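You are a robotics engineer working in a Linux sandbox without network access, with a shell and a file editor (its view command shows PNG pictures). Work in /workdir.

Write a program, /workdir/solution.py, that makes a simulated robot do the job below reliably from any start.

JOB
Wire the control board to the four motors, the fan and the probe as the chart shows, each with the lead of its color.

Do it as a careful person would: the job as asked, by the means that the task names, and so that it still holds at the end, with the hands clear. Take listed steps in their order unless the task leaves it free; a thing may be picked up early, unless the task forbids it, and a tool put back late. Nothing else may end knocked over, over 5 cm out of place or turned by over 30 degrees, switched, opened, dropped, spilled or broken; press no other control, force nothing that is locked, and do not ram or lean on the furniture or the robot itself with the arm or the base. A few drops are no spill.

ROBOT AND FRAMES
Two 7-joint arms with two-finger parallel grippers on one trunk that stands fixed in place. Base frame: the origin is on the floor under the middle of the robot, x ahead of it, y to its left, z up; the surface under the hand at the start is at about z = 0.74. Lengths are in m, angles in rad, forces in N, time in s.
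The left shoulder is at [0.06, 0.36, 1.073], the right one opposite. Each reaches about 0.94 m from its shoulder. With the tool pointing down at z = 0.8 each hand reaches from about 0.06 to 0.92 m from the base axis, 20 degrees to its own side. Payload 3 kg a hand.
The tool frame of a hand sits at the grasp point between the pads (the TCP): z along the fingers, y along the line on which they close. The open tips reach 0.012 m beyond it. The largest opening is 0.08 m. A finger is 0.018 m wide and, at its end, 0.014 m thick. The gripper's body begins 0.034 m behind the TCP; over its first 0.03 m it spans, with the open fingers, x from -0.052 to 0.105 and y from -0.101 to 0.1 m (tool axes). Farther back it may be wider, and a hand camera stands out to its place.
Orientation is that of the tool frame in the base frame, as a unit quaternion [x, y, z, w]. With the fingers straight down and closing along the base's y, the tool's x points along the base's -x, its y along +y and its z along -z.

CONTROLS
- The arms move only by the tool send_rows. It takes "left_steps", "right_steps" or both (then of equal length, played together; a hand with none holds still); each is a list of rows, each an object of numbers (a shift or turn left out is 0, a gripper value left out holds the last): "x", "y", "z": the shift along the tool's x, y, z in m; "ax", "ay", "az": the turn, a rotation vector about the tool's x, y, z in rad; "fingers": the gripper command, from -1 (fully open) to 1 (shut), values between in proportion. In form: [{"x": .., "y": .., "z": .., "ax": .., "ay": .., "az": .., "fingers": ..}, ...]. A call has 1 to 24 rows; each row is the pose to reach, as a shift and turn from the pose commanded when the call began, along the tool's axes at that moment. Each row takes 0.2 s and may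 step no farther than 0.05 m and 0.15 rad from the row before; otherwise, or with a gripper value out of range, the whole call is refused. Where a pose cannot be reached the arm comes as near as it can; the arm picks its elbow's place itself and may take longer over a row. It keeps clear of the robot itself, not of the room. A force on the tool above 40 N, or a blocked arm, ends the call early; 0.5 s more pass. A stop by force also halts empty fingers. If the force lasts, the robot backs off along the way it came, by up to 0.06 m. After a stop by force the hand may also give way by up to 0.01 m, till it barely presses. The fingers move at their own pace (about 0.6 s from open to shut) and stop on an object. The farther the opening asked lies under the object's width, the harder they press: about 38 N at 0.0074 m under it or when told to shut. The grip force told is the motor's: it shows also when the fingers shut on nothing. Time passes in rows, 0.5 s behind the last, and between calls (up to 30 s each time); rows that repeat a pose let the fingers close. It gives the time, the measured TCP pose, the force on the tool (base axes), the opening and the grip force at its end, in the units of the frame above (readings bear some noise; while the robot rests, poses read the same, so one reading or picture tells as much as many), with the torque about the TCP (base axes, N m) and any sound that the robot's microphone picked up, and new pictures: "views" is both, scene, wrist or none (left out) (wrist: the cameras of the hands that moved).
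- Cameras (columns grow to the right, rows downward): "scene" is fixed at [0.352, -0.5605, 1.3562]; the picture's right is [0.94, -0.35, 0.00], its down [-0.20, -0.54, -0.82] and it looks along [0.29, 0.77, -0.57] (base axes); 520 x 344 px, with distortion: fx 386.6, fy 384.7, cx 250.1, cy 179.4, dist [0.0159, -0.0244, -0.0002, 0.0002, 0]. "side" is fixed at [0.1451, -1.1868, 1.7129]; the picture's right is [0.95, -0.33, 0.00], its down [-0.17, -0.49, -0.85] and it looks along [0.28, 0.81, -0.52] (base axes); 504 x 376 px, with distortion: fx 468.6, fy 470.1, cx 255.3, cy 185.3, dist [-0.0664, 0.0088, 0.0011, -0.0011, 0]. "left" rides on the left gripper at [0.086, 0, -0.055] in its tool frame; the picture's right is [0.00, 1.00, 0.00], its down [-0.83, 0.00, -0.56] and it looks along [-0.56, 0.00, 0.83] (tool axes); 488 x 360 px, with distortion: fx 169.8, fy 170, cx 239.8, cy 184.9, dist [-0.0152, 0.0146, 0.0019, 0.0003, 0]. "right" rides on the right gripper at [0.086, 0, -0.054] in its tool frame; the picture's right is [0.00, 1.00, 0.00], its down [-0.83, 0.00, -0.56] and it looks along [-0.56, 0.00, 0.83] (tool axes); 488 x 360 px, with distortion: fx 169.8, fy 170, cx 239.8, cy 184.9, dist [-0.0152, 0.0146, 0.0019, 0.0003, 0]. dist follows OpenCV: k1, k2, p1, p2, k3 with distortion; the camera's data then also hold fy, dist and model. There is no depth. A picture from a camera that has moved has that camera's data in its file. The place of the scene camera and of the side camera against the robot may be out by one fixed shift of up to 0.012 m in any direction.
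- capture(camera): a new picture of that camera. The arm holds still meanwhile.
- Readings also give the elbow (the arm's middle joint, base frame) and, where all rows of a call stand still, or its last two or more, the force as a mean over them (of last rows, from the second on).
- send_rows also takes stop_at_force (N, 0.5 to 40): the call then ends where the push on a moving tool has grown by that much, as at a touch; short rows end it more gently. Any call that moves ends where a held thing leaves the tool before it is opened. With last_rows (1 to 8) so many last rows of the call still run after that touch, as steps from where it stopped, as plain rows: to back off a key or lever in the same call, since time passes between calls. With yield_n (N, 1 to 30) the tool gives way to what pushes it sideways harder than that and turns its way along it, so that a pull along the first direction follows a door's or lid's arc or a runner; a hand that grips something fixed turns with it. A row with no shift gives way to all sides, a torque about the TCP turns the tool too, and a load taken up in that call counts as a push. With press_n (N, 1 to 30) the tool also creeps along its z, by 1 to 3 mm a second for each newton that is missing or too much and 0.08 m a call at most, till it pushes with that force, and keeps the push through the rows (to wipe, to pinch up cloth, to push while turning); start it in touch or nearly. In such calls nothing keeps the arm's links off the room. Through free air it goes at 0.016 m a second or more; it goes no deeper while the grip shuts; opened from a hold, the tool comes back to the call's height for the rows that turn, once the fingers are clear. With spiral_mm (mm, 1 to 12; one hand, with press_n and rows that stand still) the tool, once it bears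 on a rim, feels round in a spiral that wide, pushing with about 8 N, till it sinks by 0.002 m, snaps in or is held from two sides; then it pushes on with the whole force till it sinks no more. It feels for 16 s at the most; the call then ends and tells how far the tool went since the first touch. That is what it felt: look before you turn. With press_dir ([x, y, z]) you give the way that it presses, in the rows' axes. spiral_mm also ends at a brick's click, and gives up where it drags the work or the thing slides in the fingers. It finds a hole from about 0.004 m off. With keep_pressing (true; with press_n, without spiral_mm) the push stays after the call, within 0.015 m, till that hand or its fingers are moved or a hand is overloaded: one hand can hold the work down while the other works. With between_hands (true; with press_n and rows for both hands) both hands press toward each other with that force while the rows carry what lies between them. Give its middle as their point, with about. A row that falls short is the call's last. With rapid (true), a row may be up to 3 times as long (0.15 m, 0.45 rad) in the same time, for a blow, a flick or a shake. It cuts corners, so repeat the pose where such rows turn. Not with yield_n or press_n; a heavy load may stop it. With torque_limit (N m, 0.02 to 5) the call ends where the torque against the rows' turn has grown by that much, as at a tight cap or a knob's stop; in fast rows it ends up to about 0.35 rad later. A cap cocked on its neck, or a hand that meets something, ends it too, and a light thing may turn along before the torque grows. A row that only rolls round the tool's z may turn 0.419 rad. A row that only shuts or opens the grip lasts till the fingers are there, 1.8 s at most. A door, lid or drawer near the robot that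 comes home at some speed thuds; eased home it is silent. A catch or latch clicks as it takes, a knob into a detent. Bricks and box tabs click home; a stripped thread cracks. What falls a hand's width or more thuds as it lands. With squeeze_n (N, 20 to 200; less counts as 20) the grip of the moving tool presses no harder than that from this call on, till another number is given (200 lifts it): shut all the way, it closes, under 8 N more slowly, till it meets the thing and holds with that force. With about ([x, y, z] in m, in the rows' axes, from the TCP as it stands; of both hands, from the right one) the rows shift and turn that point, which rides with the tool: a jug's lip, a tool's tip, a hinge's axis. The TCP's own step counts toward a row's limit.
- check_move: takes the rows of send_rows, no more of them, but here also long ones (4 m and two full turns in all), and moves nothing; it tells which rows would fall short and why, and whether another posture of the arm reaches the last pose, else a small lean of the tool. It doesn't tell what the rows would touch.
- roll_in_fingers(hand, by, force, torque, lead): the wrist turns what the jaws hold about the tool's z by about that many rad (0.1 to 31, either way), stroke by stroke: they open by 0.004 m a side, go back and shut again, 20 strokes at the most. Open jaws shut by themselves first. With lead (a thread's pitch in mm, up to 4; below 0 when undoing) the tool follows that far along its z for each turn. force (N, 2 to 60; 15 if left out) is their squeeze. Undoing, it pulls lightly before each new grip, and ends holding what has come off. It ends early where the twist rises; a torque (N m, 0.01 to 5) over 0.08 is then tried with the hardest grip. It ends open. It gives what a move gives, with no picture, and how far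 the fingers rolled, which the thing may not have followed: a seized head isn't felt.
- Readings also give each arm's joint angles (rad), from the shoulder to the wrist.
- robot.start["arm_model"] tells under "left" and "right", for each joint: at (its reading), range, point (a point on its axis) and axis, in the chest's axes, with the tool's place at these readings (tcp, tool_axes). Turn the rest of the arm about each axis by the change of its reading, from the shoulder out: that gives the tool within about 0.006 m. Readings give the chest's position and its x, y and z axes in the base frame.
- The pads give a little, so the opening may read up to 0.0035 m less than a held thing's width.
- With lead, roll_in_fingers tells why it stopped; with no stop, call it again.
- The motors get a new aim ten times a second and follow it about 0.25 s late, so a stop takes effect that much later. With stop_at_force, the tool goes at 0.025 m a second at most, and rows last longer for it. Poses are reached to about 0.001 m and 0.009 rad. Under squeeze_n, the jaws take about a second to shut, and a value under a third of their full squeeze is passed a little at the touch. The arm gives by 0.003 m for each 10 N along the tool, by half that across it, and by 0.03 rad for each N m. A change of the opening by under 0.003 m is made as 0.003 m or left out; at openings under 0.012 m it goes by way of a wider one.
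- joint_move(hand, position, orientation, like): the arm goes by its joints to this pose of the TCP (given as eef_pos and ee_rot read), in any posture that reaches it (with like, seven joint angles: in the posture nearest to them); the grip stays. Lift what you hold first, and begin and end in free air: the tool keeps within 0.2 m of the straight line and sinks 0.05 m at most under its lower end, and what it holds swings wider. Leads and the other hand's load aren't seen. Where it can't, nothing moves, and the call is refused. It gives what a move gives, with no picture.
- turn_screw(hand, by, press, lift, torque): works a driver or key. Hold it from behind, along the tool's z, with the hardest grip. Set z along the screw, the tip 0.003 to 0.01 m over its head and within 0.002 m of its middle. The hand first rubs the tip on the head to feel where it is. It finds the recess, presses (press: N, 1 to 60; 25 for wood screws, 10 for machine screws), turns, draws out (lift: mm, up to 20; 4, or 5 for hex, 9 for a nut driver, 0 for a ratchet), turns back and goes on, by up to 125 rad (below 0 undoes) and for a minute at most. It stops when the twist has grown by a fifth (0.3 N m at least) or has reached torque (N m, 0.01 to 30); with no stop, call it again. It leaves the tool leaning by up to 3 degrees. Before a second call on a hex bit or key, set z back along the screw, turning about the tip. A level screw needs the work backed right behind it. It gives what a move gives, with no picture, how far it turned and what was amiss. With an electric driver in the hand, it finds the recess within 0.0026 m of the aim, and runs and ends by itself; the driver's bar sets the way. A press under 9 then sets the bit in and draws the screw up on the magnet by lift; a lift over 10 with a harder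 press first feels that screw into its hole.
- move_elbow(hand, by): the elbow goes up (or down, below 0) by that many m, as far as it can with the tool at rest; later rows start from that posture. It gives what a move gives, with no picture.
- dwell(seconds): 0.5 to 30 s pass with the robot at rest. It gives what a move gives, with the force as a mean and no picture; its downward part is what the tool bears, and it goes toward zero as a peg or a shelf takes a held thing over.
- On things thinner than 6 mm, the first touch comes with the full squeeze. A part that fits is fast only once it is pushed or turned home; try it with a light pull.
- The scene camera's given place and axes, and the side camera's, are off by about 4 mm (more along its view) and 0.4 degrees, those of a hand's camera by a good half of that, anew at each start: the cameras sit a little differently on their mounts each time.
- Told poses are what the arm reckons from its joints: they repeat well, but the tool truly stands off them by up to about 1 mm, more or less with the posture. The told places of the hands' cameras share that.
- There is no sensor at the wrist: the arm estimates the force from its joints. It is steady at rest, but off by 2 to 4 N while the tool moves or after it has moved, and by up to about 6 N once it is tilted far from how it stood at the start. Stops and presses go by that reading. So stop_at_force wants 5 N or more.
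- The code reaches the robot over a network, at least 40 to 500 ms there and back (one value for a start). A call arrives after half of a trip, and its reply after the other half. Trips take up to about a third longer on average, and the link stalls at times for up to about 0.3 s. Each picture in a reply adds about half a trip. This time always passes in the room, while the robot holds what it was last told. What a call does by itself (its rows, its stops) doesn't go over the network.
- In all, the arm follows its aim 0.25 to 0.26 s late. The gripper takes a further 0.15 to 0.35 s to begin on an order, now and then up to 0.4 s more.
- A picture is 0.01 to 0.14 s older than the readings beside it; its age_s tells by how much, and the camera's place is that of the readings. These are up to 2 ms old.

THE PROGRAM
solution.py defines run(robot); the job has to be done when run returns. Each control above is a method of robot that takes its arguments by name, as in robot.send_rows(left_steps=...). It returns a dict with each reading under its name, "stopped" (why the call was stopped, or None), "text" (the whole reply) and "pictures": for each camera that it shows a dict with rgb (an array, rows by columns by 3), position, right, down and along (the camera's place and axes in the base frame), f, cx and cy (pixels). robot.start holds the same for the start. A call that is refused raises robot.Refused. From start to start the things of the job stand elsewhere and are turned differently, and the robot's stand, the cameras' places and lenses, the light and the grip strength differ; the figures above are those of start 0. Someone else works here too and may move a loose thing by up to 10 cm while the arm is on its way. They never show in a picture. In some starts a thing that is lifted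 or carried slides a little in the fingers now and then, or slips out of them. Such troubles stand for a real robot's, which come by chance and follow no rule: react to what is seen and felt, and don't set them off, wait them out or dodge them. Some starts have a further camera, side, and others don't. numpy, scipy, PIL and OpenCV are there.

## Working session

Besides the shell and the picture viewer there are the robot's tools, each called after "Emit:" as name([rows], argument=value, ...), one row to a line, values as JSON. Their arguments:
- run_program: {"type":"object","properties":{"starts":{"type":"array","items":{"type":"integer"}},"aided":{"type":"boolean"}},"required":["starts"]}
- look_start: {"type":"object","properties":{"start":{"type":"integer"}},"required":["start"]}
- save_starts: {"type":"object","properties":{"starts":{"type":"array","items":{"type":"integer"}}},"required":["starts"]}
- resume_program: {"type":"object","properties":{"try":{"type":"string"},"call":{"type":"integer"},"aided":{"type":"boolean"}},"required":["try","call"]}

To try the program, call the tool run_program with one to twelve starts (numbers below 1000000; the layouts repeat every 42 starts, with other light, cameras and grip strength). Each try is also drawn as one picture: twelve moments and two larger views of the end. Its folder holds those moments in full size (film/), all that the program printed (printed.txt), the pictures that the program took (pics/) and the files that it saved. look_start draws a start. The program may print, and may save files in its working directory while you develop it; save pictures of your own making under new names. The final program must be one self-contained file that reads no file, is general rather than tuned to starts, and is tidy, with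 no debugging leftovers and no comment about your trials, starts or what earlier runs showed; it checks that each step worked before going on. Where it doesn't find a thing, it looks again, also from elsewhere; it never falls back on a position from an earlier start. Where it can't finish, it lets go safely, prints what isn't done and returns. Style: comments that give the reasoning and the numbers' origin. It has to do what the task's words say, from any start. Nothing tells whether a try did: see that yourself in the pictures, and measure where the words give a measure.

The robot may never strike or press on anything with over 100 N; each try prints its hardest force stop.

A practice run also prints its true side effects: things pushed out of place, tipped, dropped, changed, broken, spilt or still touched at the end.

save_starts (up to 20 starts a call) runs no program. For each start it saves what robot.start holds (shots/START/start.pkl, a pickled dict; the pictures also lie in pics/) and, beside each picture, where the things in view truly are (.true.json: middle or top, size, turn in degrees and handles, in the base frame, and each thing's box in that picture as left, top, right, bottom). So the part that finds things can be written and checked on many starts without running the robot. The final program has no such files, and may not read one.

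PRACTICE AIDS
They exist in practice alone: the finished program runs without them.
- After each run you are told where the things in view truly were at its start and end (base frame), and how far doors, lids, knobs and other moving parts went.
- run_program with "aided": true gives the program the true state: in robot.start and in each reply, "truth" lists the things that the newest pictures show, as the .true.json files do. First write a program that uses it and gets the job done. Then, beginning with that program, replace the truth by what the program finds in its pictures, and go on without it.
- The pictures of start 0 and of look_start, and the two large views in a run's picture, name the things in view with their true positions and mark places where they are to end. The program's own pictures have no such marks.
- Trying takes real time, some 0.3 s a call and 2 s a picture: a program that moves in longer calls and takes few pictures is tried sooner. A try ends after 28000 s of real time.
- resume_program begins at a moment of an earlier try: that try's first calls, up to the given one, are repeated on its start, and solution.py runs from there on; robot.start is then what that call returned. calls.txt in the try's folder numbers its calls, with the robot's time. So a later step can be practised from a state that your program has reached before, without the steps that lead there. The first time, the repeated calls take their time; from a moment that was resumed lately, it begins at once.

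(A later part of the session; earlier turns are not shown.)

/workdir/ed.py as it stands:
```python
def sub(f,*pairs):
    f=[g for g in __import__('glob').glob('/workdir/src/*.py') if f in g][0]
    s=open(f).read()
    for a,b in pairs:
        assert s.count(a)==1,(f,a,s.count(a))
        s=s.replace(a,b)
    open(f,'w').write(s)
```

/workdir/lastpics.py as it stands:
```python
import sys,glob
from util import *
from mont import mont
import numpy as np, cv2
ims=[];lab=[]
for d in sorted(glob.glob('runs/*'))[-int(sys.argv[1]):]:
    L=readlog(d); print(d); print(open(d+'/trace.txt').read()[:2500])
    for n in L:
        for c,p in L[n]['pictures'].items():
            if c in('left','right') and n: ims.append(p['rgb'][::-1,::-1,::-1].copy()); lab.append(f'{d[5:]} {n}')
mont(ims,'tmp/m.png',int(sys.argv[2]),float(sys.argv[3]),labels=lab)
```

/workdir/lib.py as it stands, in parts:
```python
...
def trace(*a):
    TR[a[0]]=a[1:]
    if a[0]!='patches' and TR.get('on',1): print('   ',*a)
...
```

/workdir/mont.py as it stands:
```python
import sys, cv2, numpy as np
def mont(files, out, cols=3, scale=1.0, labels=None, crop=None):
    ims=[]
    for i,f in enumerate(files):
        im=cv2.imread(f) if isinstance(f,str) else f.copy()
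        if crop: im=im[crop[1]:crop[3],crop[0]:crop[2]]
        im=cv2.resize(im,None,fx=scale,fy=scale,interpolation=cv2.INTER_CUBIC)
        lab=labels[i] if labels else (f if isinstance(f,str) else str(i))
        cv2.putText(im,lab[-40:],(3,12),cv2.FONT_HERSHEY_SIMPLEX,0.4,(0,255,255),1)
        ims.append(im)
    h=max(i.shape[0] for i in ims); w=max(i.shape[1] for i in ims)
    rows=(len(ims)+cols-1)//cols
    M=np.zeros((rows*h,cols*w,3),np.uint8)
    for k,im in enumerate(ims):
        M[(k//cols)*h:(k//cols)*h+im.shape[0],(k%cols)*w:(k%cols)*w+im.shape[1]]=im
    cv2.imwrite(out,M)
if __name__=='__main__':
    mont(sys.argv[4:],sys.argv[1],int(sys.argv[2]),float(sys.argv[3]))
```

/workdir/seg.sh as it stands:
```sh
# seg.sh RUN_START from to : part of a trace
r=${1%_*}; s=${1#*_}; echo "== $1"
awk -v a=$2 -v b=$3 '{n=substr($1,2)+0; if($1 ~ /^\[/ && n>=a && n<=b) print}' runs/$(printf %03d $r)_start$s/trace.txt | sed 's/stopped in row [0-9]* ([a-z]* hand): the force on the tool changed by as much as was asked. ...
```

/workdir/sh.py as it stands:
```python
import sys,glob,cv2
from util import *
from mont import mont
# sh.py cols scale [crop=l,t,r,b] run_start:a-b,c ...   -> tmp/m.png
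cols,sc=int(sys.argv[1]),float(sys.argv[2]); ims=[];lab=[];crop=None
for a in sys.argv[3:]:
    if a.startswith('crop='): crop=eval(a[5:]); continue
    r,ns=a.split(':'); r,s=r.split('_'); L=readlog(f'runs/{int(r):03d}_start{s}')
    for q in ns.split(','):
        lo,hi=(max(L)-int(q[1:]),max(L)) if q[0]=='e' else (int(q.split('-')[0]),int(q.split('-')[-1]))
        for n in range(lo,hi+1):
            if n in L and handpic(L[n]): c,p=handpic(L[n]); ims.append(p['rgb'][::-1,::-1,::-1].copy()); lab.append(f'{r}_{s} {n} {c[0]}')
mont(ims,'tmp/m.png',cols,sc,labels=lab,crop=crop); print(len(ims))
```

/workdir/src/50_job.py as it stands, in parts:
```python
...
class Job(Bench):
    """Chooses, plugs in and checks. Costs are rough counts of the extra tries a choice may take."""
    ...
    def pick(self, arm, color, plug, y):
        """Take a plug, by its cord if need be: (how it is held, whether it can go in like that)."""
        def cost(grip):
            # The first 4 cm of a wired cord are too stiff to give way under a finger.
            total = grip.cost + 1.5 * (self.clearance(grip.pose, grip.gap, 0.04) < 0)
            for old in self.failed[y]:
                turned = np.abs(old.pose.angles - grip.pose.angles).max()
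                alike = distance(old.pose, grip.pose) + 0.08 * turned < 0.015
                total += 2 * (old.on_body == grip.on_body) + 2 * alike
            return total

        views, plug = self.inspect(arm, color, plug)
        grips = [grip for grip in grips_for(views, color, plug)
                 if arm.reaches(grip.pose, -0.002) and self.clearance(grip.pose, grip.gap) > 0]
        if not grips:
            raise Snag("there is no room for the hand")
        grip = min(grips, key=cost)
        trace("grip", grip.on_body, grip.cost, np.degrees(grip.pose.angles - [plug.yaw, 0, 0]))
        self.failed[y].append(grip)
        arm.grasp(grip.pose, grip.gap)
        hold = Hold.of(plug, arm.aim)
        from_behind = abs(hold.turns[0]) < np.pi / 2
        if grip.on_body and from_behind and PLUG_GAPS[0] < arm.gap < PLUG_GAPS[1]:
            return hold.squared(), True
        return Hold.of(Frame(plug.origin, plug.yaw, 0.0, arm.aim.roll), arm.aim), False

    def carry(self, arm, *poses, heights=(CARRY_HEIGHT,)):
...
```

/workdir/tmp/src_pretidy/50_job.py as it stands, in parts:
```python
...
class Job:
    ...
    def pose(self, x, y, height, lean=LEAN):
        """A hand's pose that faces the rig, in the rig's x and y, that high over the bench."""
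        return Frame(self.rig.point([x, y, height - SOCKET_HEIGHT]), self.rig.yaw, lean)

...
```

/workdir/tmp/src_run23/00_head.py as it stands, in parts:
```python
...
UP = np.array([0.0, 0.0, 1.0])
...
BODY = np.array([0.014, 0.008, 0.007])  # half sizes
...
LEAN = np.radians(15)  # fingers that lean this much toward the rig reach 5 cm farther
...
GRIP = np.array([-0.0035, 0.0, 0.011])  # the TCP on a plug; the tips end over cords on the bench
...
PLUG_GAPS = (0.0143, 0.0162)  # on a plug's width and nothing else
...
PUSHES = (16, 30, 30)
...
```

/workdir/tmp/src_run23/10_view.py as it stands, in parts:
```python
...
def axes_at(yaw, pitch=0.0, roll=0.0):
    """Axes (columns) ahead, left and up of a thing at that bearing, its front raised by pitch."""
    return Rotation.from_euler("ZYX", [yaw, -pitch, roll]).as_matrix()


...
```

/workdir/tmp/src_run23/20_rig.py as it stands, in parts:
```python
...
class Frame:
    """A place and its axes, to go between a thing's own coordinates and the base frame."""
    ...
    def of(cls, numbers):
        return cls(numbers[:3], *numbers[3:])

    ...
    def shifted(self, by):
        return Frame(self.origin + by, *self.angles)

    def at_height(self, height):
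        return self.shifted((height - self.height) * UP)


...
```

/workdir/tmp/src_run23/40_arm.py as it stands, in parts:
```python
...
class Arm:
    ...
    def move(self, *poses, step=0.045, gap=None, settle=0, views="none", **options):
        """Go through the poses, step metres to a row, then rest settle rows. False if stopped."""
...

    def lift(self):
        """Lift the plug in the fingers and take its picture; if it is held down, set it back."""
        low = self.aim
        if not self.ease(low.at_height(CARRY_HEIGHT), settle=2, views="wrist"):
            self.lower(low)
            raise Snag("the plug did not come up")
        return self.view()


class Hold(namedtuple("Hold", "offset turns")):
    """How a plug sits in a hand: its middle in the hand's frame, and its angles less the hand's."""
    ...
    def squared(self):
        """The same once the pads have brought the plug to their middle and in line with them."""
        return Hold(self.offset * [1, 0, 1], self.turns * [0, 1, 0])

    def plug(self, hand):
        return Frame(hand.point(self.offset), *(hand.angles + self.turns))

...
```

```bash
cd /workdir && python lastpics.py 2 4 0.75
```

```text
runs/035_start31538
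[1] -0.06 [0.5 1.4 0.4]
[2] 0 [-0.3  1.4  0.9]
[3] 0.03 [-0.3  0.4  0.4]
[4] 0.06 [ 1.4  1.5 -0.4]

runs/036_start2538
[1] -0.06 [ 1.1 -1.1  1. ]
[2] 0 [ 0.6  0.  -0.7]
[3] 0.03 [ 0.5 -0.2 -0.4]
[4] 0.06 [0.2 0.7 0.9]
```

View /workdir/tmp/m.png

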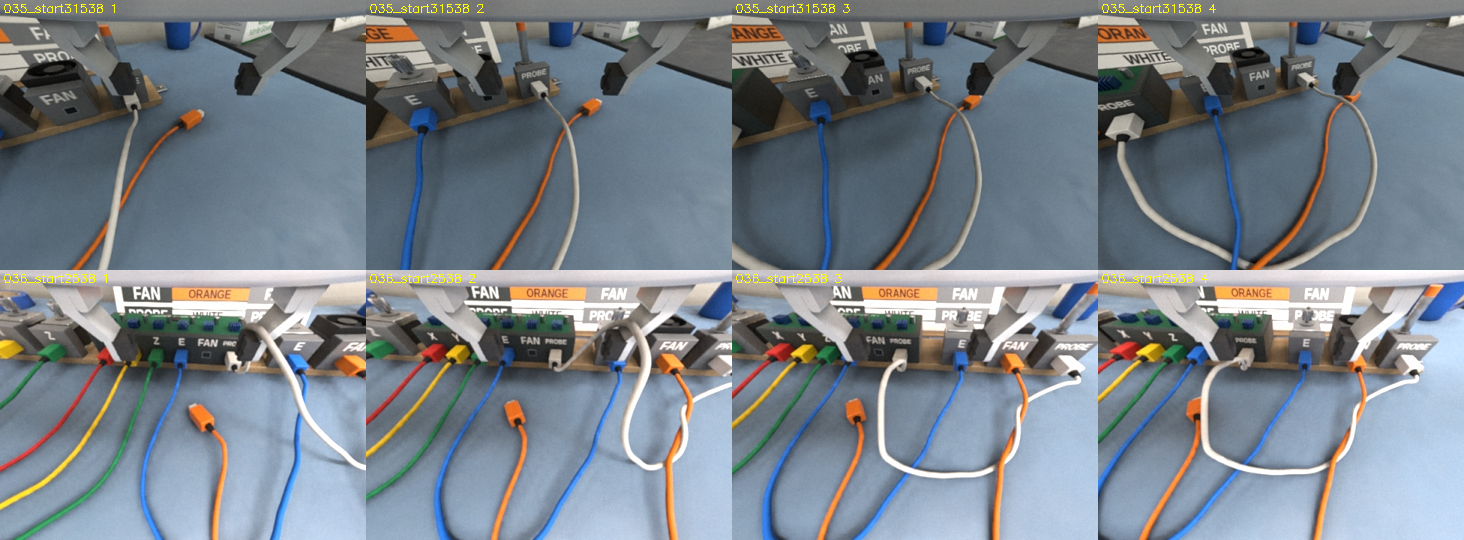

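```bash
cd /workdir && tail -2 runs/023_start31538/calls.txt; cat > hack.py <<'E'
_rt0 = Job.read_task
def _rt1(self):
    _rt0(self); self.seated = set(self.wanted) - {-0.315}
Job.read_task = _rt1
MOST_TRIES = 4
E
python build.py resume 24_31538 0 hack
```

```text
545 1253.4 s send_rows
546 1256.2 s send_rows
1572 lines
```

Emit:
resume_program(try="023_start31538", call=546)

```text
start 31538: the program ran to its end; ended at 1511 s after 118 calls; force stops 1, the hardest at 49 N; side effects: none; picture: runs/037_start31538/film.png
truly, at the start (base frame, m): red lead middle [0.631, 0.398, 0.743]; red plug middle [0.755, 0.359, 0.747], turned -94.0 degrees; red plug middle [0.759, 0.419, 0.747], turned -94.0 degrees; yellow lead middle [0.631, 0.656, 0.743]; yellow plug middle [0.712, 0.555, 0.747], turned -128.0 degrees; yellow plug middle [0.749, 0.602, 0.747], turned -128.0 degrees; green lead middle [0.562, 0.139, 0.744]; green plug middle [0.69, 0.104, 0.747], turned -91.0 degrees; green plug middle [0.686, 0.174, 0.747], turned -89.0 degrees; blue lead middle [0.626, 0.163, 0.743]; blue plug middle [0.753, 0.187, 0.747], turned -92.0 degrees; blue plug middle [0.751, 0.127, 0.747], turned -92.0 degrees; orange lead middle [0.638, -0.202, 0.743]; orange plug middle [0.727, -0.108, 0.747], turned -56.0 degrees; orange plug middle [0.76, -0.158, 0.747], turned -56.0 degrees; white lead middle [0.625, -0.041, 0.743]
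truly, at the end (base frame, m): red lead middle [0.681, 0.383, 0.752]; red plug middle [0.799, 0.27, 0.77], turned -90.0 degrees; yellow lead middle [0.677, 0.326, 0.754]; yellow plug middle [0.799, 0.234, 0.77], turned -90.0 degrees; green lead middle [0.675, 0.276, 0.751]; green plug middle [0.799, 0.198, 0.77], turned -90.0 degrees; green plug middle [0.799, 0.355, 0.77], turned -90.0 degrees; blue lead middle [0.676, 0.079, 0.755]; blue plug middle [0.799, 0.162, 0.77], turned -90.0 degrees; blue plug middle [0.799, 0.005, 0.77], turned -90.0 degrees; orange lead middle [0.679, 0.025, 0.754]; orange plug middle [0.799, 0.126, 0.77], turned -90.0 degrees; orange plug middle [0.799, -0.065, 0.77], turned -90.0 degrees; white lead middle [0.655, -0.028, 0.758]; white plug middle [0.799, 0.09, 0.77], turned -90.0 degrees; white plug middle [0.733, -0.129, 0.753], turned -84.0 degrees
```

```bash
cd /workdir && bash seg.sh 37_31538 0 200 | grep -v CHECK; python sh.py 5 0.6 37_31538:5-60
```

```text
== 37_31538
[7] tuck left -0.53 [ 23.4  25.7 -42.8 224.3  36.3  43.1 -48.3] [-0.2  0.7  0.3 -2.8 -0.8  0.2]
[7] scan [] {}
[8] scan [('white', -77, -331, 150, 85)] {}
[9] scan [('white', -81, -322, 0, 95)] {}
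[10] CONNECT white -0.32 right
[13] lying white [ -83.6 -320.7  -17.1] [-0.  22.  -1.5] 0.86
[13] grip True 0.0 [ 0. 22.  0.]
[16] gap 0.015
[19] held [-0.5 -0.1  0.1] [-0.2 -1.6 -0.3] 0.64 socket [-0.   0.8  0.4] 0.94
[19] put [ -79.4 -320.   -12. ] -0.0
[28] Trying again: the plug is tipped in the fingers.
[30] scan [('white', -80, -322, -1, 89)] {}
[30] CONNECT white -0.32 right
[33] lying white [ -83.6 -321.2  -17. ] [-0.3 22.4 -3.7] 0.85
[33] grip True 0.0 [ 0. 22.  0.]
[36] gap 0.015
[39] held [-0.4 -0.4  0.1] [-0.  -3.   0.5] 0.64 socket [-0.   0.8  0.4] 0.94
[41]      right [-18.7  -0.5   0.2] [0.4, 2.1, 1.2] 0.015 ["STOP
[41] push 16 False [ 1.3 -0.5  0.2]
[42]      right [-18.5  -0.5   0.3] [-6.2, 1.1, 3.9] 0.015 ["STOP
[42] push 30 False [ 1.5 -0.5  0.3]
[43]      right [-17.4  -0.4  -0.1] [-0.6, 2.8, 0.7] 0.015 ["STOP
[43] push 30 False [ 2.6 -0.4 -0.1]
[45] held [-0.8 -0.2  0.4] [-1.1 -0.6  0.1] 0.76 socket [0.  1.  0.6] 0.92
[45] put [ -79.3 -320.   -12. ] -0.0
[54] Trying again: the plug is tipped in the fingers.
[56] scan [('white', -79, -322, 0, 92)] {}
[56] CONNECT white -0.32 right
[59] lying white [ -82.6 -321.   -17.3] [ 2.6 20.9 -0.3] 0.87
[59] grip True 0.0 [ 0. 22.  0.]
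[62] gap 0.015
[65] held [-0.5  0.2  0.2] [ 0.1 -0.2  0.2] 0.76 socket [-0.   0.8  0.4] 0.93
[65] put [ -79.7 -320.   -12. ] -0.0
[74] Trying again: the plug is tipped in the fingers.
[76] scan [('white', -79, -321, 0, 91)] {}
[76] CONNECT white -0.32 right
[79] lying white [ -81.7 -320.5  -17.5] [ 2.1 21.5 -0.8] 0.87
[79] grip True 0.0 [ 0. 22.  0.]
[82] gap 0.015
[85] held [-0.4  0.   0.3] [-0.2 -2.5  0.3] 0.67 socket [-0.   0.8  0.4] 0.94
[87]      right [-18.6   0.1  -0.2] [-0.5, 1.7, -0.2] 0.015 ["STOP
[87] push 16 False [ 1.4  0.1 -0.2]
[88]      right [-17.4   0.1   0.1] [-1.3, 1.6, 0.5] 0.015 ["STOP
[88] push 30 False [2.6 0.1 0.1]
[89]      right [-17.5   0.2  -0.1] [-3.6, 2.2, 0.1] 0.015 ["STOP
[89] push 30 False [ 2.5  0.2 -0.1]
[91] held [-0.3 -0.2  0.9] [-0.2 -1.7  0.1] 0.76 socket [0.  0.6 0.6] 0.92
[93]      right [7.2 0.1 1.9] [1.0, -0.7, -0.5] 0.015 ['the right tool went since the first touch: [0.0023, 0.0004, 0.0014]', 'stopped in row 4 (right hand): it sank and bears again, or is held from two sides; the commanded pose i
[93] push 28 False [ 1.  -0.7 -0.5]
[94] put [ -79.5 -310.   -12. ] -0.0
[103] Trying again: the plug does not go in.
[105] scan [('white', -80, -310, 3, 89)] {}
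[118] RESULT 11 4 1510.6
[118] Not done: the white lead is not home in -0.315.
19
```

View /workdir/tmp/m.png

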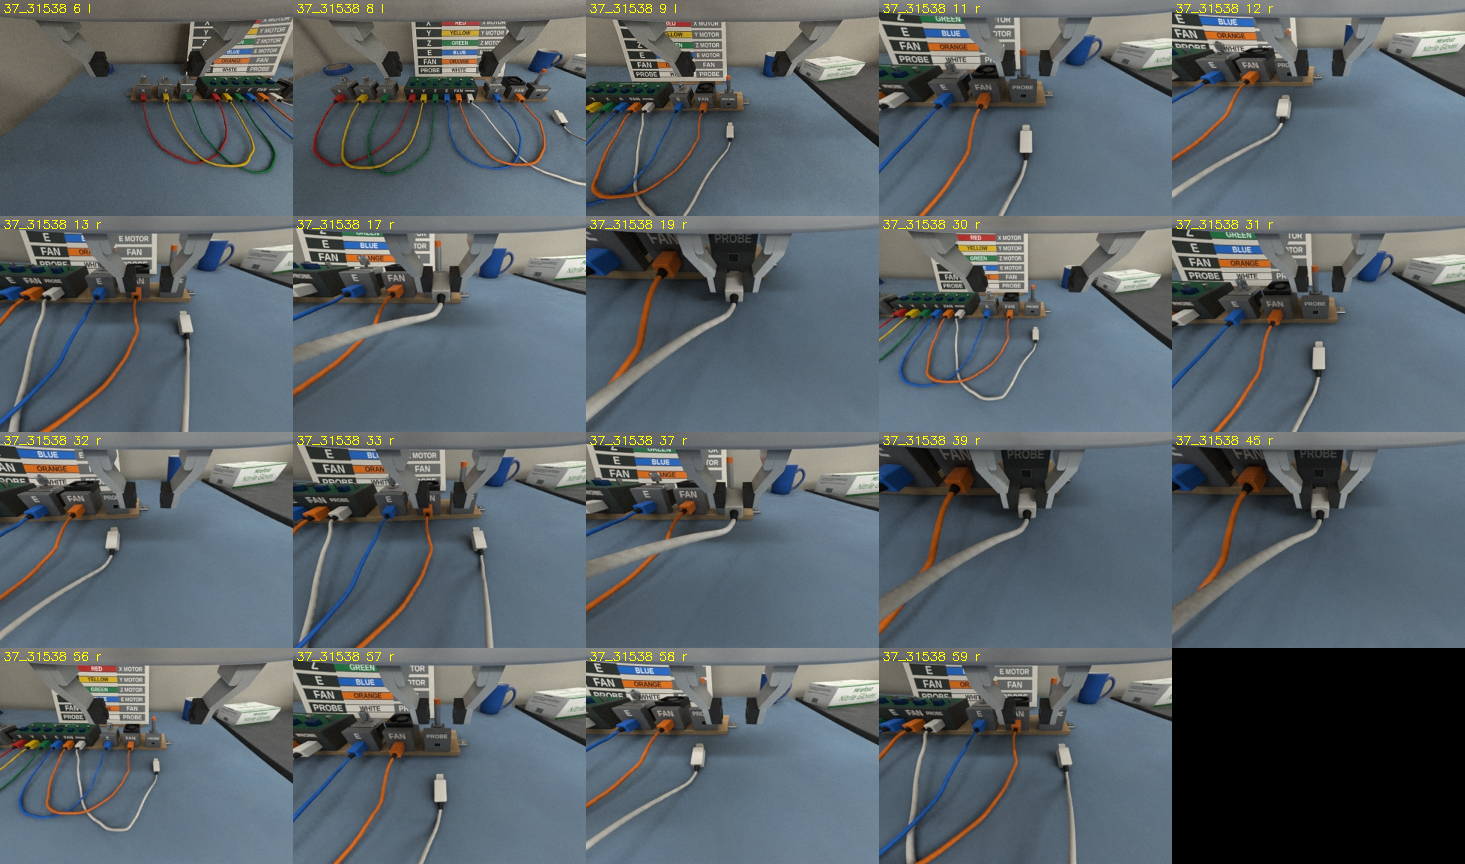

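```bash
cd /workdir && python - <<'E'
from ed import sub
sub('job',
('''        if grip.on_body and from_behind and PLUG_GAPS[0] < arm.gap < PLUG_GAPS[1]:
            return hold.squared(), True
''','''        if grip.on_body and from_behind and PLUG_GAPS[0] < arm.gap < PLUG_GAPS[1]:
            nose_up = plug.pitch > np.radians(12)  # more than the hand's lean can make up for
            return arm.level_plug() if nose_up else hold.squared(), True
'''))
sub('arm',
('''    def lift(self):
''','''    def level_plug(self):
        """Press the held plug on the bench, so that it turns level in the fingers; its new hold."""
        level = Frame(self.aim.origin, self.aim.yaw, LEAN).at_height(BODY[2] + GRIP[2])
        self.move(level, level.shifted(-0.004 * UP), step=0.001, stop_at_force=PUSHES[0])
        trace("level", self.pose.height, self.force, self.reply["stopped"])
        return Hold.of(Frame(level.origin - axes_at(level.yaw) @ GRIP, level.yaw), level)

    def lift(self):
'''))
E
python build.py resume 24_31538 0 hack
```

```text
1580 lines
```

Emit:
resume_program(try="023_start31538", call=546)

```text
start 31538: the program ran to its end; ended at 1488 s after 107 calls; force stops 0; side effects: none; picture: runs/038_start31538/film.png
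truly, at the start (base frame, m): red lead middle [0.631, 0.398, 0.743]; red plug middle [0.755, 0.359, 0.747], turned -94.0 degrees; red plug middle [0.759, 0.419, 0.747], turned -94.0 degrees; yellow lead middle [0.631, 0.656, 0.743]; yellow plug middle [0.712, 0.555, 0.747], turned -128.0 degrees; yellow plug middle [0.749, 0.602, 0.747], turned -128.0 degrees; green lead middle [0.562, 0.139, 0.744]; green plug middle [0.69, 0.104, 0.747], turned -91.0 degrees; green plug middle [0.686, 0.174, 0.747], turned -89.0 degrees; blue lead middle [0.626, 0.163, 0.743]; blue plug middle [0.753, 0.187, 0.747], turned -92.0 degrees; blue plug middle [0.751, 0.127, 0.747], turned -92.0 degrees; orange lead middle [0.638, -0.202, 0.743]; orange plug middle [0.727, -0.108, 0.747], turned -56.0 degrees; orange plug middle [0.76, -0.158, 0.747], turned -56.0 degrees; white lead middle [0.625, -0.041, 0.743]
truly, at the end (base frame, m): red lead middle [0.681, 0.383, 0.752]; red plug middle [0.799, 0.27, 0.77], turned -90.0 degrees; yellow lead middle [0.677, 0.326, 0.754]; yellow plug middle [0.799, 0.234, 0.77], turned -90.0 degrees; green lead middle [0.675, 0.276, 0.751]; green plug middle [0.799, 0.198, 0.77], turned -90.0 degrees; green plug middle [0.799, 0.355, 0.77], turned -90.0 degrees; blue lead middle [0.676, 0.079, 0.755]; blue plug middle [0.799, 0.162, 0.77], turned -90.0 degrees; blue plug middle [0.799, 0.005, 0.77], turned -90.0 degrees; orange lead middle [0.679, 0.025, 0.754]; orange plug middle [0.799, 0.126, 0.77], turned -90.0 degrees; orange plug middle [0.799, -0.065, 0.77], turned -90.0 degrees; white lead middle [0.656, -0.029, 0.758]; white plug middle [0.799, 0.09, 0.77], turned -90.0 degrees; white plug middle [0.731, -0.141, 0.753], turned -90.0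 degrees
```

```bash
cd /workdir && bash seg.sh 38_31538 0 200 | grep -v "CHECK 0"; python sh.py 4 0.75 38_31538:11-24
```

```text
== 38_31538
[7] tuck left -0.54 [ 23.6  25.8 -43.1 224.1  35.6  43.1 -47.6] [-0.1  0.7  0.3 -3.3 -2.2  4.3]
[7] scan [] {}
[8] scan [('white', -73, -333, 150, 85)] {}
[9] scan [('white', -82, -322, 0, 97)] {}
[10] CONNECT white -0.32 right
[13] lying white [ -83.3 -320.7  -17.5] [ 0.  22.4 -1.6] 0.86
[13] grip True 0.0 [ 0. 22.  0.]
[16] gap 0.015
[17]      right [ 0.9 -0.1  6.5] [-0.9, 1.6, 13.7] 0.015 []
[17] level 0.0205 [-0.9  1.6 13.7] None
[20] held [-1.8 -0.   1.3] [ 0.6 14.5  0.3] 0.97 socket [-0.   0.4  1. ] 0.59
[20] put [ -83.5 -310.   -12. ] -0.0
[22]      right [ 0.4 -0.   3.5] [-3.1, 0.3, 6.6] 0.015 []
[23]      right [ 0.2 -0.1  3.4] [-1.6, 1.2, 0.8] 0.04 []
[29] Trying again: the plug is tipped in the fingers.
[31] scan [('white', -80, -312, -1, 87)] {}
[31] CONNECT white -0.32 right
[34] lying white [ -82.2 -310.4  -16.9] [ 1.2 21.1 -0.3] 0.88
[34] grip True 0.0 [ 0. 22.  0.]
[37] gap 0.015
[38]      right [0.7 0.2 7.3] [-0.8, 2.8, 0.7] 0.015 ["STOP
[38] level 0.0213 [-0.8  2.8  0.7] STOP
[41] held [-1.1  0.4  0.2] [ 0.1 13.7 -0.7] 0.94 socket [0.  1.  0.6] 0.64
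[41] put [ -83.5 -320.   -12. ] -0.0
[43]      right [-0.  -0.4  4. ] [0.2, 1.8, 0.2] 0.015 ["STOP
[50] Trying again: the plug is tipped in the fingers.
[52] scan [('white', -80, -321, 0, 87)] {}
[52] CONNECT white -0.32 right
[55] lying white [ -82.6 -320.7  -17.3] [-0.5 22.  -2.7] 0.85
[55] grip True 0.0 [ 0. 22.  0.]
[58] gap 0.015
[59]      right [ 1.2 -0.3  6.8] [0.6, 2.5, 13.7] 0.015 []
[59] level 0.0208 [ 0.6  2.5 13.7] None
[62] held [-0.8 -0.1  0.8] [-0.  14.  -0.2] 0.97 socket [0.  0.6 1. ] 0.59
[62] put [ -83.5 -320.   -12. ] -0.0
[64]      right [-0.1 -0.2  3.7] [-2.3, 2.4, 0.8] 0.015 ["STOP
[71] Trying again: the plug is tipped in the fingers.
[73] scan [('white', -79, -321, 0, 89)] {}
[73] CONNECT white -0.32 right
[76] lying white [ -81.8 -320.4  -17.4] [-0.5 21.4 -0.6] 0.87
[76] grip True 0.0 [ 0. 22.  0.]
[79] gap 0.015
[80]      right [1.2 0.1 7. ] [-1.9, 0.8, 14.9] 0.015 []
[80] level 0.021 [-1.9  0.8 14.9] None
[83] held [-1.5  0.5  0.7] [ 0.1 14.4 -0.5] 0.94 socket [0.  0.6 0.8] 0.62
[83] put [ -83.5 -320.   -12. ] -0.0
[85]      right [ 0.  -0.   3.7] [-0.1, -1.2, -1.3] 0.015 ["STOP
[92] Trying again: the plug is tipped in the fingers.
[94] scan [('white', -79, -322, 0, 87)] {}
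[101] CHECK -0.09 white [-0.  -0.6 -0.1] 0.55
[101] CHECK -0.054 orange [ 0.6 -0.5 -0. ] 0.89
[101] CHECK -0.018 blue [ 0.4 -0.4 -0. ] 0.95
[105] CHECK -0.24 orange [-0.3  1.   0.4] 0.96
[105] CHECK -0.17 blue [0.3 1.3 0.1] 0.98
[107] RESULT 11 4 1487.6
[107] Not done: the white lead is not home in -0.315.
5
```

View /workdir/tmp/m.png

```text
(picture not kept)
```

```bash
cd /workdir; python - <<'E'
from ed import sub
sub('job',
('''            nose_up = plug.pitch > np.radians(12)  # more than the hand's lean can make up for
            return arm.level_plug() if nose_up else hold.squared(), True
''','''            return hold.squared(), True
'''))
import shutil; shutil.copy('tmp/src_run23/40_arm.py','src/40_arm.py')
E
cp hack.py tmp/hack_white.py; cat > hack.py <<'E'
def _run(robot):
    job = Job(robot)
    arm = job.arms[1]
    for lean in (35, 42, 50):
        top = Frame([0.7, -0.3, 0.83], 0.0, np.radians(lean))
        arm.move(top, gap=0.023)
        arm.move(top.at_height(0.0), step=0.001, stop_at_force=6)
        print(lean, arm.pose.height, np.degrees(arm.pose.pitch), arm.force, arm.reply["right_ft_torque"])
        robot.capture(camera="scene")
        arm.move(top)
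E
python build.py hack
```

```text
1567 lines
```

Emit:
resume_program(try="023_start31538", call=546)

```text
start 31538: the program ran to its end; ended at 1308 s after 20 calls; force stops 0; side effects: none; picture: runs/039_start31538/film.png
truly, at the start (base frame, m): red lead middle [0.631, 0.398, 0.743]; red plug middle [0.755, 0.359, 0.747], turned -94.0 degrees; red plug middle [0.759, 0.419, 0.747], turned -94.0 degrees; yellow lead middle [0.631, 0.656, 0.743]; yellow plug middle [0.712, 0.555, 0.747], turned -128.0 degrees; yellow plug middle [0.749, 0.602, 0.747], turned -128.0 degrees; green lead middle [0.562, 0.139, 0.744]; green plug middle [0.69, 0.104, 0.747], turned -91.0 degrees; green plug middle [0.686, 0.174, 0.747], turned -89.0 degrees; blue lead middle [0.626, 0.163, 0.743]; blue plug middle [0.753, 0.187, 0.747], turned -92.0 degrees; blue plug middle [0.751, 0.127, 0.747], turned -92.0 degrees; orange lead middle [0.638, -0.202, 0.743]; orange plug middle [0.727, -0.108, 0.747], turned -56.0 degrees; orange plug middle [0.76, -0.158, 0.747], turned -56.0 degrees; white lead middle [0.625, -0.041, 0.743]
truly, at the end (base frame, m): red lead middle [0.681, 0.383, 0.752]; red plug middle [0.799, 0.27, 0.77], turned -90.0 degrees; red plug middle [0.799, 0.495, 0.77], turned -90.0 degrees; yellow lead middle [0.677, 0.326, 0.754]; yellow plug middle [0.799, 0.234, 0.77], turned -90.0 degrees; yellow plug middle [0.799, 0.425, 0.77], turned -90.0 degrees; green lead middle [0.675, 0.276, 0.751]; green plug middle [0.799, 0.198, 0.77], turned -90.0 degrees; green plug middle [0.799, 0.355, 0.77], turned -90.0 degrees; blue lead middle [0.676, 0.08, 0.755]; blue plug middle [0.799, 0.162, 0.77], turned -90.0 degrees; blue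 plug middle [0.799, 0.005, 0.77], turned -90.0 degrees; orange lead middle [0.679, 0.025, 0.754]; orange plug middle [0.799, 0.126, 0.77], turned -89.0 degrees; orange plug middle [0.799, -0.065, 0.77], turned -90.0 degrees; white lead middle [0.655, -0.027, 0.758]
```

```bash
cd /workdir && cat runs/039_start31538/trace.txt
```

```text
[5]      right [ 0.1 -0.3 15.2] [-0.2, -0.2, -1.0] 0.0228 ["stopped in row 7 (right hand): the force on the tool changed by as much as was asked; the commanded pose now lies on the row's line, as far along as the tool got"]
[5] 35 0.015199999999999991 35.16615386007405 [-0.2 -0.2 -1. ] [0.18, 0.17, 0.13]
[11]      right [-0.7  0.1  8.1] [-2.6, 2.8, 7.3] 0.0228 ["stopped in row 20 (right hand): the force on the tool changed by as much as was asked; the commanded pose now lies on the row's line, as far along as the tool got"]
[11] 42 0.026900000000000035 41.581502057655975 [-2.6  2.8  7.3] [-0.39, 1.26, -0.26]
[14]      right [ 0.1 -0.1  0.1] [-1.4, 2.6, 1.7] 0.0228 ['right hand out of reach, approached as far as the arm can: row 1 (row 1: joint 6 at its end (1 is at the shoulder); short by 0.0 m and 0.07 rad)']
[15]      right [ 0.3  0.2 17.9] [-1.9, 2.8, 2.1] 0.0228 ['right hand out of reach, approached as far as the arm can: row 9 (row 9: joint 6 at its end (1 is at the shoulder); short by 0.003 m and 0.0 rad)']
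[16]      right [ 0.5  0.7 34.6] [-2.2, 2.4, 1.0] 0.0228 ['right hand out of reach, approached as far as the arm can: row 11 (row 11: joint 6 at its end (1 is at the shoulder); short by 0.003 m and 0.0 rad)']
[17]      right [ 0.5  0.6 50.1] [-2.9, 3.6, 2.0] 0.0228 ['right hand out of reach, approached as far as the arm can: row 11 (row 11: joint 6 at its end (1 is at the shoulder); short by 0.003 m and 0.0 rad)']
[18]      right [ 1.1  0.6 60.6] [-2.0, 0.5, 1.6] 0.0228 ['right hand out of reach, approached as far as the arm can: row 11 (row 11: joint 6 at its end (1 is at the shoulder); short by 0.003 m and 0.0 rad)']
[18] 50 0.06059999999999999 45.17708477156714 [-2.   0.5  1.6] [-0.03, 0.3, 0.07]
[20]      right [ 7.9  1.5 60.2] [-2.4, 3.0, -0.8] 0.0228 []
```

```bash
cd /workdir && python - <<'E'
from ed import sub
sub('job',
('Past 22 degrees of lean','Past 35 degrees of lean'),
('np.radians(5), np.radians(22))','np.radians(5), np.radians(35))'))
E
cp tmp/hack_white.py hack.py; python build.py resume 24_31538 0 hack
```

```text
1572 lines
```

Emit:
resume_program(try="023_start31538", call=546)

```text
start 31538: the program ran to its end; ended at 1376 s after 58 calls; force stops 0; side effects: none; picture: runs/040_start31538/film.png
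truly, at the start (base frame, m): red lead middle [0.631, 0.398, 0.743]; red plug middle [0.755, 0.359, 0.747], turned -94.0 degrees; red plug middle [0.759, 0.419, 0.747], turned -94.0 degrees; yellow lead middle [0.631, 0.656, 0.743]; yellow plug middle [0.712, 0.555, 0.747], turned -128.0 degrees; yellow plug middle [0.749, 0.602, 0.747], turned -128.0 degrees; green lead middle [0.562, 0.139, 0.744]; green plug middle [0.69, 0.104, 0.747], turned -91.0 degrees; green plug middle [0.686, 0.174, 0.747], turned -89.0 degrees; blue lead middle [0.626, 0.163, 0.743]; blue plug middle [0.753, 0.187, 0.747], turned -92.0 degrees; blue plug middle [0.751, 0.127, 0.747], turned -92.0 degrees; orange lead middle [0.638, -0.202, 0.743]; orange plug middle [0.727, -0.108, 0.747], turned -56.0 degrees; orange plug middle [0.76, -0.158, 0.747], turned -56.0 degrees; white lead middle [0.625, -0.041, 0.743]
truly, at the end (base frame, m): red lead middle [0.681, 0.383, 0.752]; red plug middle [0.799, 0.27, 0.77], turned -90.0 degrees; yellow lead middle [0.677, 0.326, 0.754]; yellow plug middle [0.799, 0.234, 0.77], turned -90.0 degrees; green lead middle [0.675, 0.276, 0.751]; green plug middle [0.799, 0.198, 0.77], turned -90.0 degrees; green plug middle [0.799, 0.355, 0.77], turned -90.0 degrees; blue lead middle [0.676, 0.079, 0.755]; blue plug middle [0.799, 0.162, 0.77], turned -90.0 degrees; blue plug middle [0.799, 0.005, 0.77], turned -90.0 degrees; orange lead middle [0.679, 0.024, 0.755]; orange plug middle [0.799, 0.126, 0.77], turned -90.0 degrees; orange plug middle [0.799, -0.065, 0.77], turned -90.0 degrees; white lead middle [0.688, -0.032, 0.77]; white plug middle [0.799, 0.09, 0.77], turned -90.0 degrees; white plug middle [0.799, -0.135, 0.77], turned -90.0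 degrees
```

```bash
cd /workdir && bash seg.sh 40_31538 0 200 | grep -v "CHECK 0"
```

```text
== 40_31538
[7] tuck left -0.54 [ 23.4  25.7 -42.6 224.4  36.3  42.6 -47.6] [ 0.1 -0.   0.3  5.4  2.  -0.9]
[7] scan [] {}
[8] scan [('white', -74, -332, 150, 85)] {}
[9] scan [('white', -82, -322, 0, 94)] {}
[10] CONNECT white -0.32 right
[13] lying white [ -83.7 -320.7  -17.1] [ 0.2 22.1 -1.9] 0.86
[13] grip True 0.0 [ 0. 35.  0.]
[16] gap 0.015
[19] held [-1.   0.2  0.1] [-0.  -1.  -0.6] 0.84 socket [0.  1.  0.6] 0.91
[19] put [ -79.2 -310.   -12. ] -0.0
[28] Trying again: the plug has slid in the fingers.
[30] scan [('white', -79, -311, 1, 90)] {}
[30] CONNECT white -0.32 right
[33] lying white [ -81.7 -310.2  -17.3] [ 4.8 23.5 -0.4] 0.85
[33] grip True 0.0 [ 0. 35.  0.]
[36] gap 0.015
[39] held [-0.5 -0.1  0.3] [ 0.2 -2.1  0.2] 0.84 socket [0.  0.6 0.4] 0.93
[41]      right [-16.2  -0.    0.7] [0.9, 2.9, 0.7] 0.015 ["STOP
[41] push 16 False [ 3.8 -0.   0.7]
[42]      right [-11.6   0.4   0.9] [-1.6, 1.7, 3.0] 0.015 ['heard: snap', "STOP
[42] push 30 True [8.4 0.4 0.9]
[43]      right [-11.8   0.4   0.7] [-4.7, 2.5, 3.2] 0.015 ["STOP
[43] push 30 True [8.2 0.4 0.7]
[52] CHECK -0.09 white [ 0.1 -0.9 -0.5] 0.55
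[52] CHECK -0.054 orange [ 0.5 -0.4 -0.2] 0.89
[52] CHECK -0.018 blue [ 0.3 -0.3 -0.3] 0.88
[56] CHECK -0.32 white [-0.6  0.2  0.3] 0.78
[56] CHECK -0.24 orange [-0.3  0.6  0.4] 0.95
[56] CHECK -0.17 blue [0.2 0.8 0.2] 1.0
[58] RESULT 12 2 1375.6
[58] All leads are plugged in.
```

```bash
cd /workdir && python - <<'E'
from ed import sub
sub('job',
('axes_at(plug.yaw + turn, 0.0, roll)[:, 2]','axes_at(plug.yaw + turn, lean - LEAN, roll)[:, 2]'))
E
cat > hack.py <<'E'
_rt0 = Job.read_task
def _rt1(self):
    _rt0(self); self.seated = set(self.wanted) - {-0.245, 0.054, 0.245}
Job.read_task = _rt1
_sc = Job.shed_cords
def _sc1(self, arm):
    arm.robot.capture(camera=arm.name); _sc(self, arm); arm.robot.capture(camera=arm.name); print("SHED")
Job.shed_cords = _sc1
E
python build.py resume 24_31538 0 hack
```

```text
1575 lines
```

Emit:
resume_program(try="023_start31538", call=196)

```text
start 31538: the program ran to its end; ended at 685 s after 91 calls; force stops 0; side effects: none; picture: runs/041_start31538/film.png
truly, at the start (base frame, m): red lead middle [0.631, 0.398, 0.743]; red plug middle [0.755, 0.359, 0.747], turned -94.0 degrees; red plug middle [0.759, 0.419, 0.747], turned -94.0 degrees; yellow lead middle [0.631, 0.656, 0.743]; yellow plug middle [0.712, 0.555, 0.747], turned -128.0 degrees; yellow plug middle [0.749, 0.602, 0.747], turned -128.0 degrees; green lead middle [0.562, 0.139, 0.744]; green plug middle [0.69, 0.104, 0.747], turned -91.0 degrees; green plug middle [0.686, 0.174, 0.747], turned -89.0 degrees; blue lead middle [0.626, 0.163, 0.743]; blue plug middle [0.753, 0.187, 0.747], turned -92.0 degrees; blue plug middle [0.751, 0.127, 0.747], turned -92.0 degrees; orange lead middle [0.638, -0.202, 0.743]; orange plug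 middle [0.727, -0.108, 0.747], turned -56.0 degrees; orange plug middle [0.76, -0.158, 0.747], turned -56.0 degrees; white lead middle [0.625, -0.041, 0.743]
truly, at the end (base frame, m): red lead middle [0.681, 0.383, 0.752]; red plug middle [0.799, 0.27, 0.77], turned -90.0 degrees; red plug middle [0.799, 0.495, 0.77], turned -90.0 degrees; yellow lead middle [0.677, 0.326, 0.755]; yellow plug middle [0.799, 0.234, 0.77], turned -90.0 degrees; yellow plug middle [0.799, 0.425, 0.77], turned -90.0 degrees; green lead middle [0.675, 0.276, 0.751]; green plug middle [0.799, 0.198, 0.769], turned -91.0 degrees; green plug middle [0.799, 0.355, 0.77], turned -90.0 degrees; blue lead middle [0.675, 0.084, 0.753]; blue plug middle [0.799, 0.162, 0.77], turned -90.0 degrees; blue plug middle [0.799, 0.005, 0.77], turned -90.0 degrees; orange lead middle [0.678, 0.032, 0.757]; orange plug middle [0.799, 0.126, 0.77], turned -90.0 degrees; orange plug middle [0.799, -0.065, 0.77], turned -90.0 degrees; white lead middle [0.689, -0.006, 0.758]
```

```bash
cd /workdir && bash seg.sh 41_31538 0 300 | grep -v "CHECK\|scan\|STOP\|push 16"; sed -i 1,4d hack.py; python build.py resume 24_2538 313 hack
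```

```text
== 41_31538
[9]      left [ 1.8 -0.3  2.8] [0.8, -0.3, 0.2] 0.08 []
[9] CONNECT orange -0.24 right
[12] lying orange [ -32.3 -338.8  -22.4] [-41.5  -2.3   0.9] 0.89
[12] grip False 4.3 [14.3  7.5  0. ]
[15] gap 0.0027
[15] put [-144.2 -342.7  -12. ] -19.99
[26] SHED
[32] CONNECT orange -0.24 right
[35] lying orange [ -61.7 -380.1  -23. ] [-75.1  -1.5  -0.2] 0.95
[35] grip True 0.7 [-14.3  13.5   9.7]
[38] gap 0.0151
[41] held [-1.1 -0.   2.3] [-0.2  1.6 -1.4] 0.97 socket [0.  0.8 0.2] 0.92
[44] push 30 True [9.1 0.4 0.4]
[48] CONNECT yellow 0.054 left
[51] lying yellow [-98.8 377.9 -23. ] [-38.5  -1.7   2.2] 0.9
[51] grip True 0.0 [ 0.  13.3  0. ]
[54] gap 0.015
[58] held [-0.1  0.   0.2] [0.1 1.4 0.4] 1.0 socket [ 0.   0.4 -0.2] 0.69
[61] push 30 True [ 9.  -0.3  0.3]
[65] tuck left -0.33 [ -4.5  44.5 -35.6 194.3  45.2  57.9 -70.7] [-0.3  0.1 -0.1 -0.8 -6.2 -4.1]
[65] CONNECT yellow 0.24 left
[68] lying yellow [-77.2 368.4 -22.7] [59.3 -1.  -0.2] 0.91
[68] grip True 0.35 [ 0.  14.  -9.7]
[71] gap 0.0151
[74] held [-0.  -0.2  1.8] [ 0.2  0.6 -2. ] 1.0 socket [ 0.   0.4 -0.4] 0.88
[77] push 30 True [10.2 -0.5 -0.1]
[91] RESULT 12 4 685.1
[91] All leads are plugged in.
1571 lines
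```

Emit:
resume_program(try="024_start2538", call=313)

```text
start 2538: the program ran to its end; ended at 1376 s after 233 calls; force stops 4, the hardest at 63 N; side effects: none; picture: runs/042_start2538/film.png
truly, at the start (base frame, m): red lead middle [0.62, 0.397, 0.743]; red plug middle [0.749, 0.392, 0.747], turned -79.0 degrees; red plug middle [0.738, 0.451, 0.747], turned -79.0 degrees; yellow lead middle [0.621, 0.629, 0.743]; yellow plug middle [0.739, 0.575, 0.747], turned -101.0 degrees; yellow plug middle [0.751, 0.633, 0.747], turned -101.0 degrees; green lead middle [0.63, 0.276, 0.743]; green plug middle [0.759, 0.292, 0.747], turned -69.0 degrees; green plug middle [0.738, 0.348, 0.747], turned -69.0 degrees; blue lead middle [0.58, 0.109, 0.743]; blue plug middle [0.674, 0.198, 0.747], turned -60.0 degrees; blue plug middle [0.704, 0.146, 0.747], turned -60.0 degrees; orange lead middle [0.608, -0.029, 0.744]; orange plug middle [0.728, -0.076, 0.747], turned -123.0 degrees; orange plug middle [0.695, -0.126, 0.747], turned -123.0 degrees; white lead middle [0.551, -0.023, 0.744]
truly, at the end (base frame, m): red lead middle [0.682, 0.429, 0.752]; red plug middle [0.799, 0.32, 0.77], turned -90.0 degrees; red plug middle [0.799, 0.545, 0.77], turned -90.0 degrees; yellow lead middle [0.686, 0.353, 0.765]; yellow plug middle [0.799, 0.284, 0.77], turned -88.0 degrees; yellow plug middle [0.799, 0.475, 0.77], turned -89.0 degrees; green lead middle [0.675, 0.32, 0.752]; green plug middle [0.799, 0.248, 0.77], turned -90.0 degrees; green plug middle [0.799, 0.405, 0.77], turned -87.0 degrees; blue lead middle [0.679, 0.16, 0.753]; blue plug middle [0.799, 0.212, 0.77], turned -90.0 degrees; blue plug middle [0.799, 0.055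, 0.77], turned -90.0 degrees; orange lead middle [0.682, 0.089, 0.764]; orange plug middle [0.799, 0.176, 0.77], turned -90.0 degrees; orange plug middle [0.799, -0.015, 0.77], turned -90.0 degrees; white lead middle [0.732, 0.042, 0.777]
```

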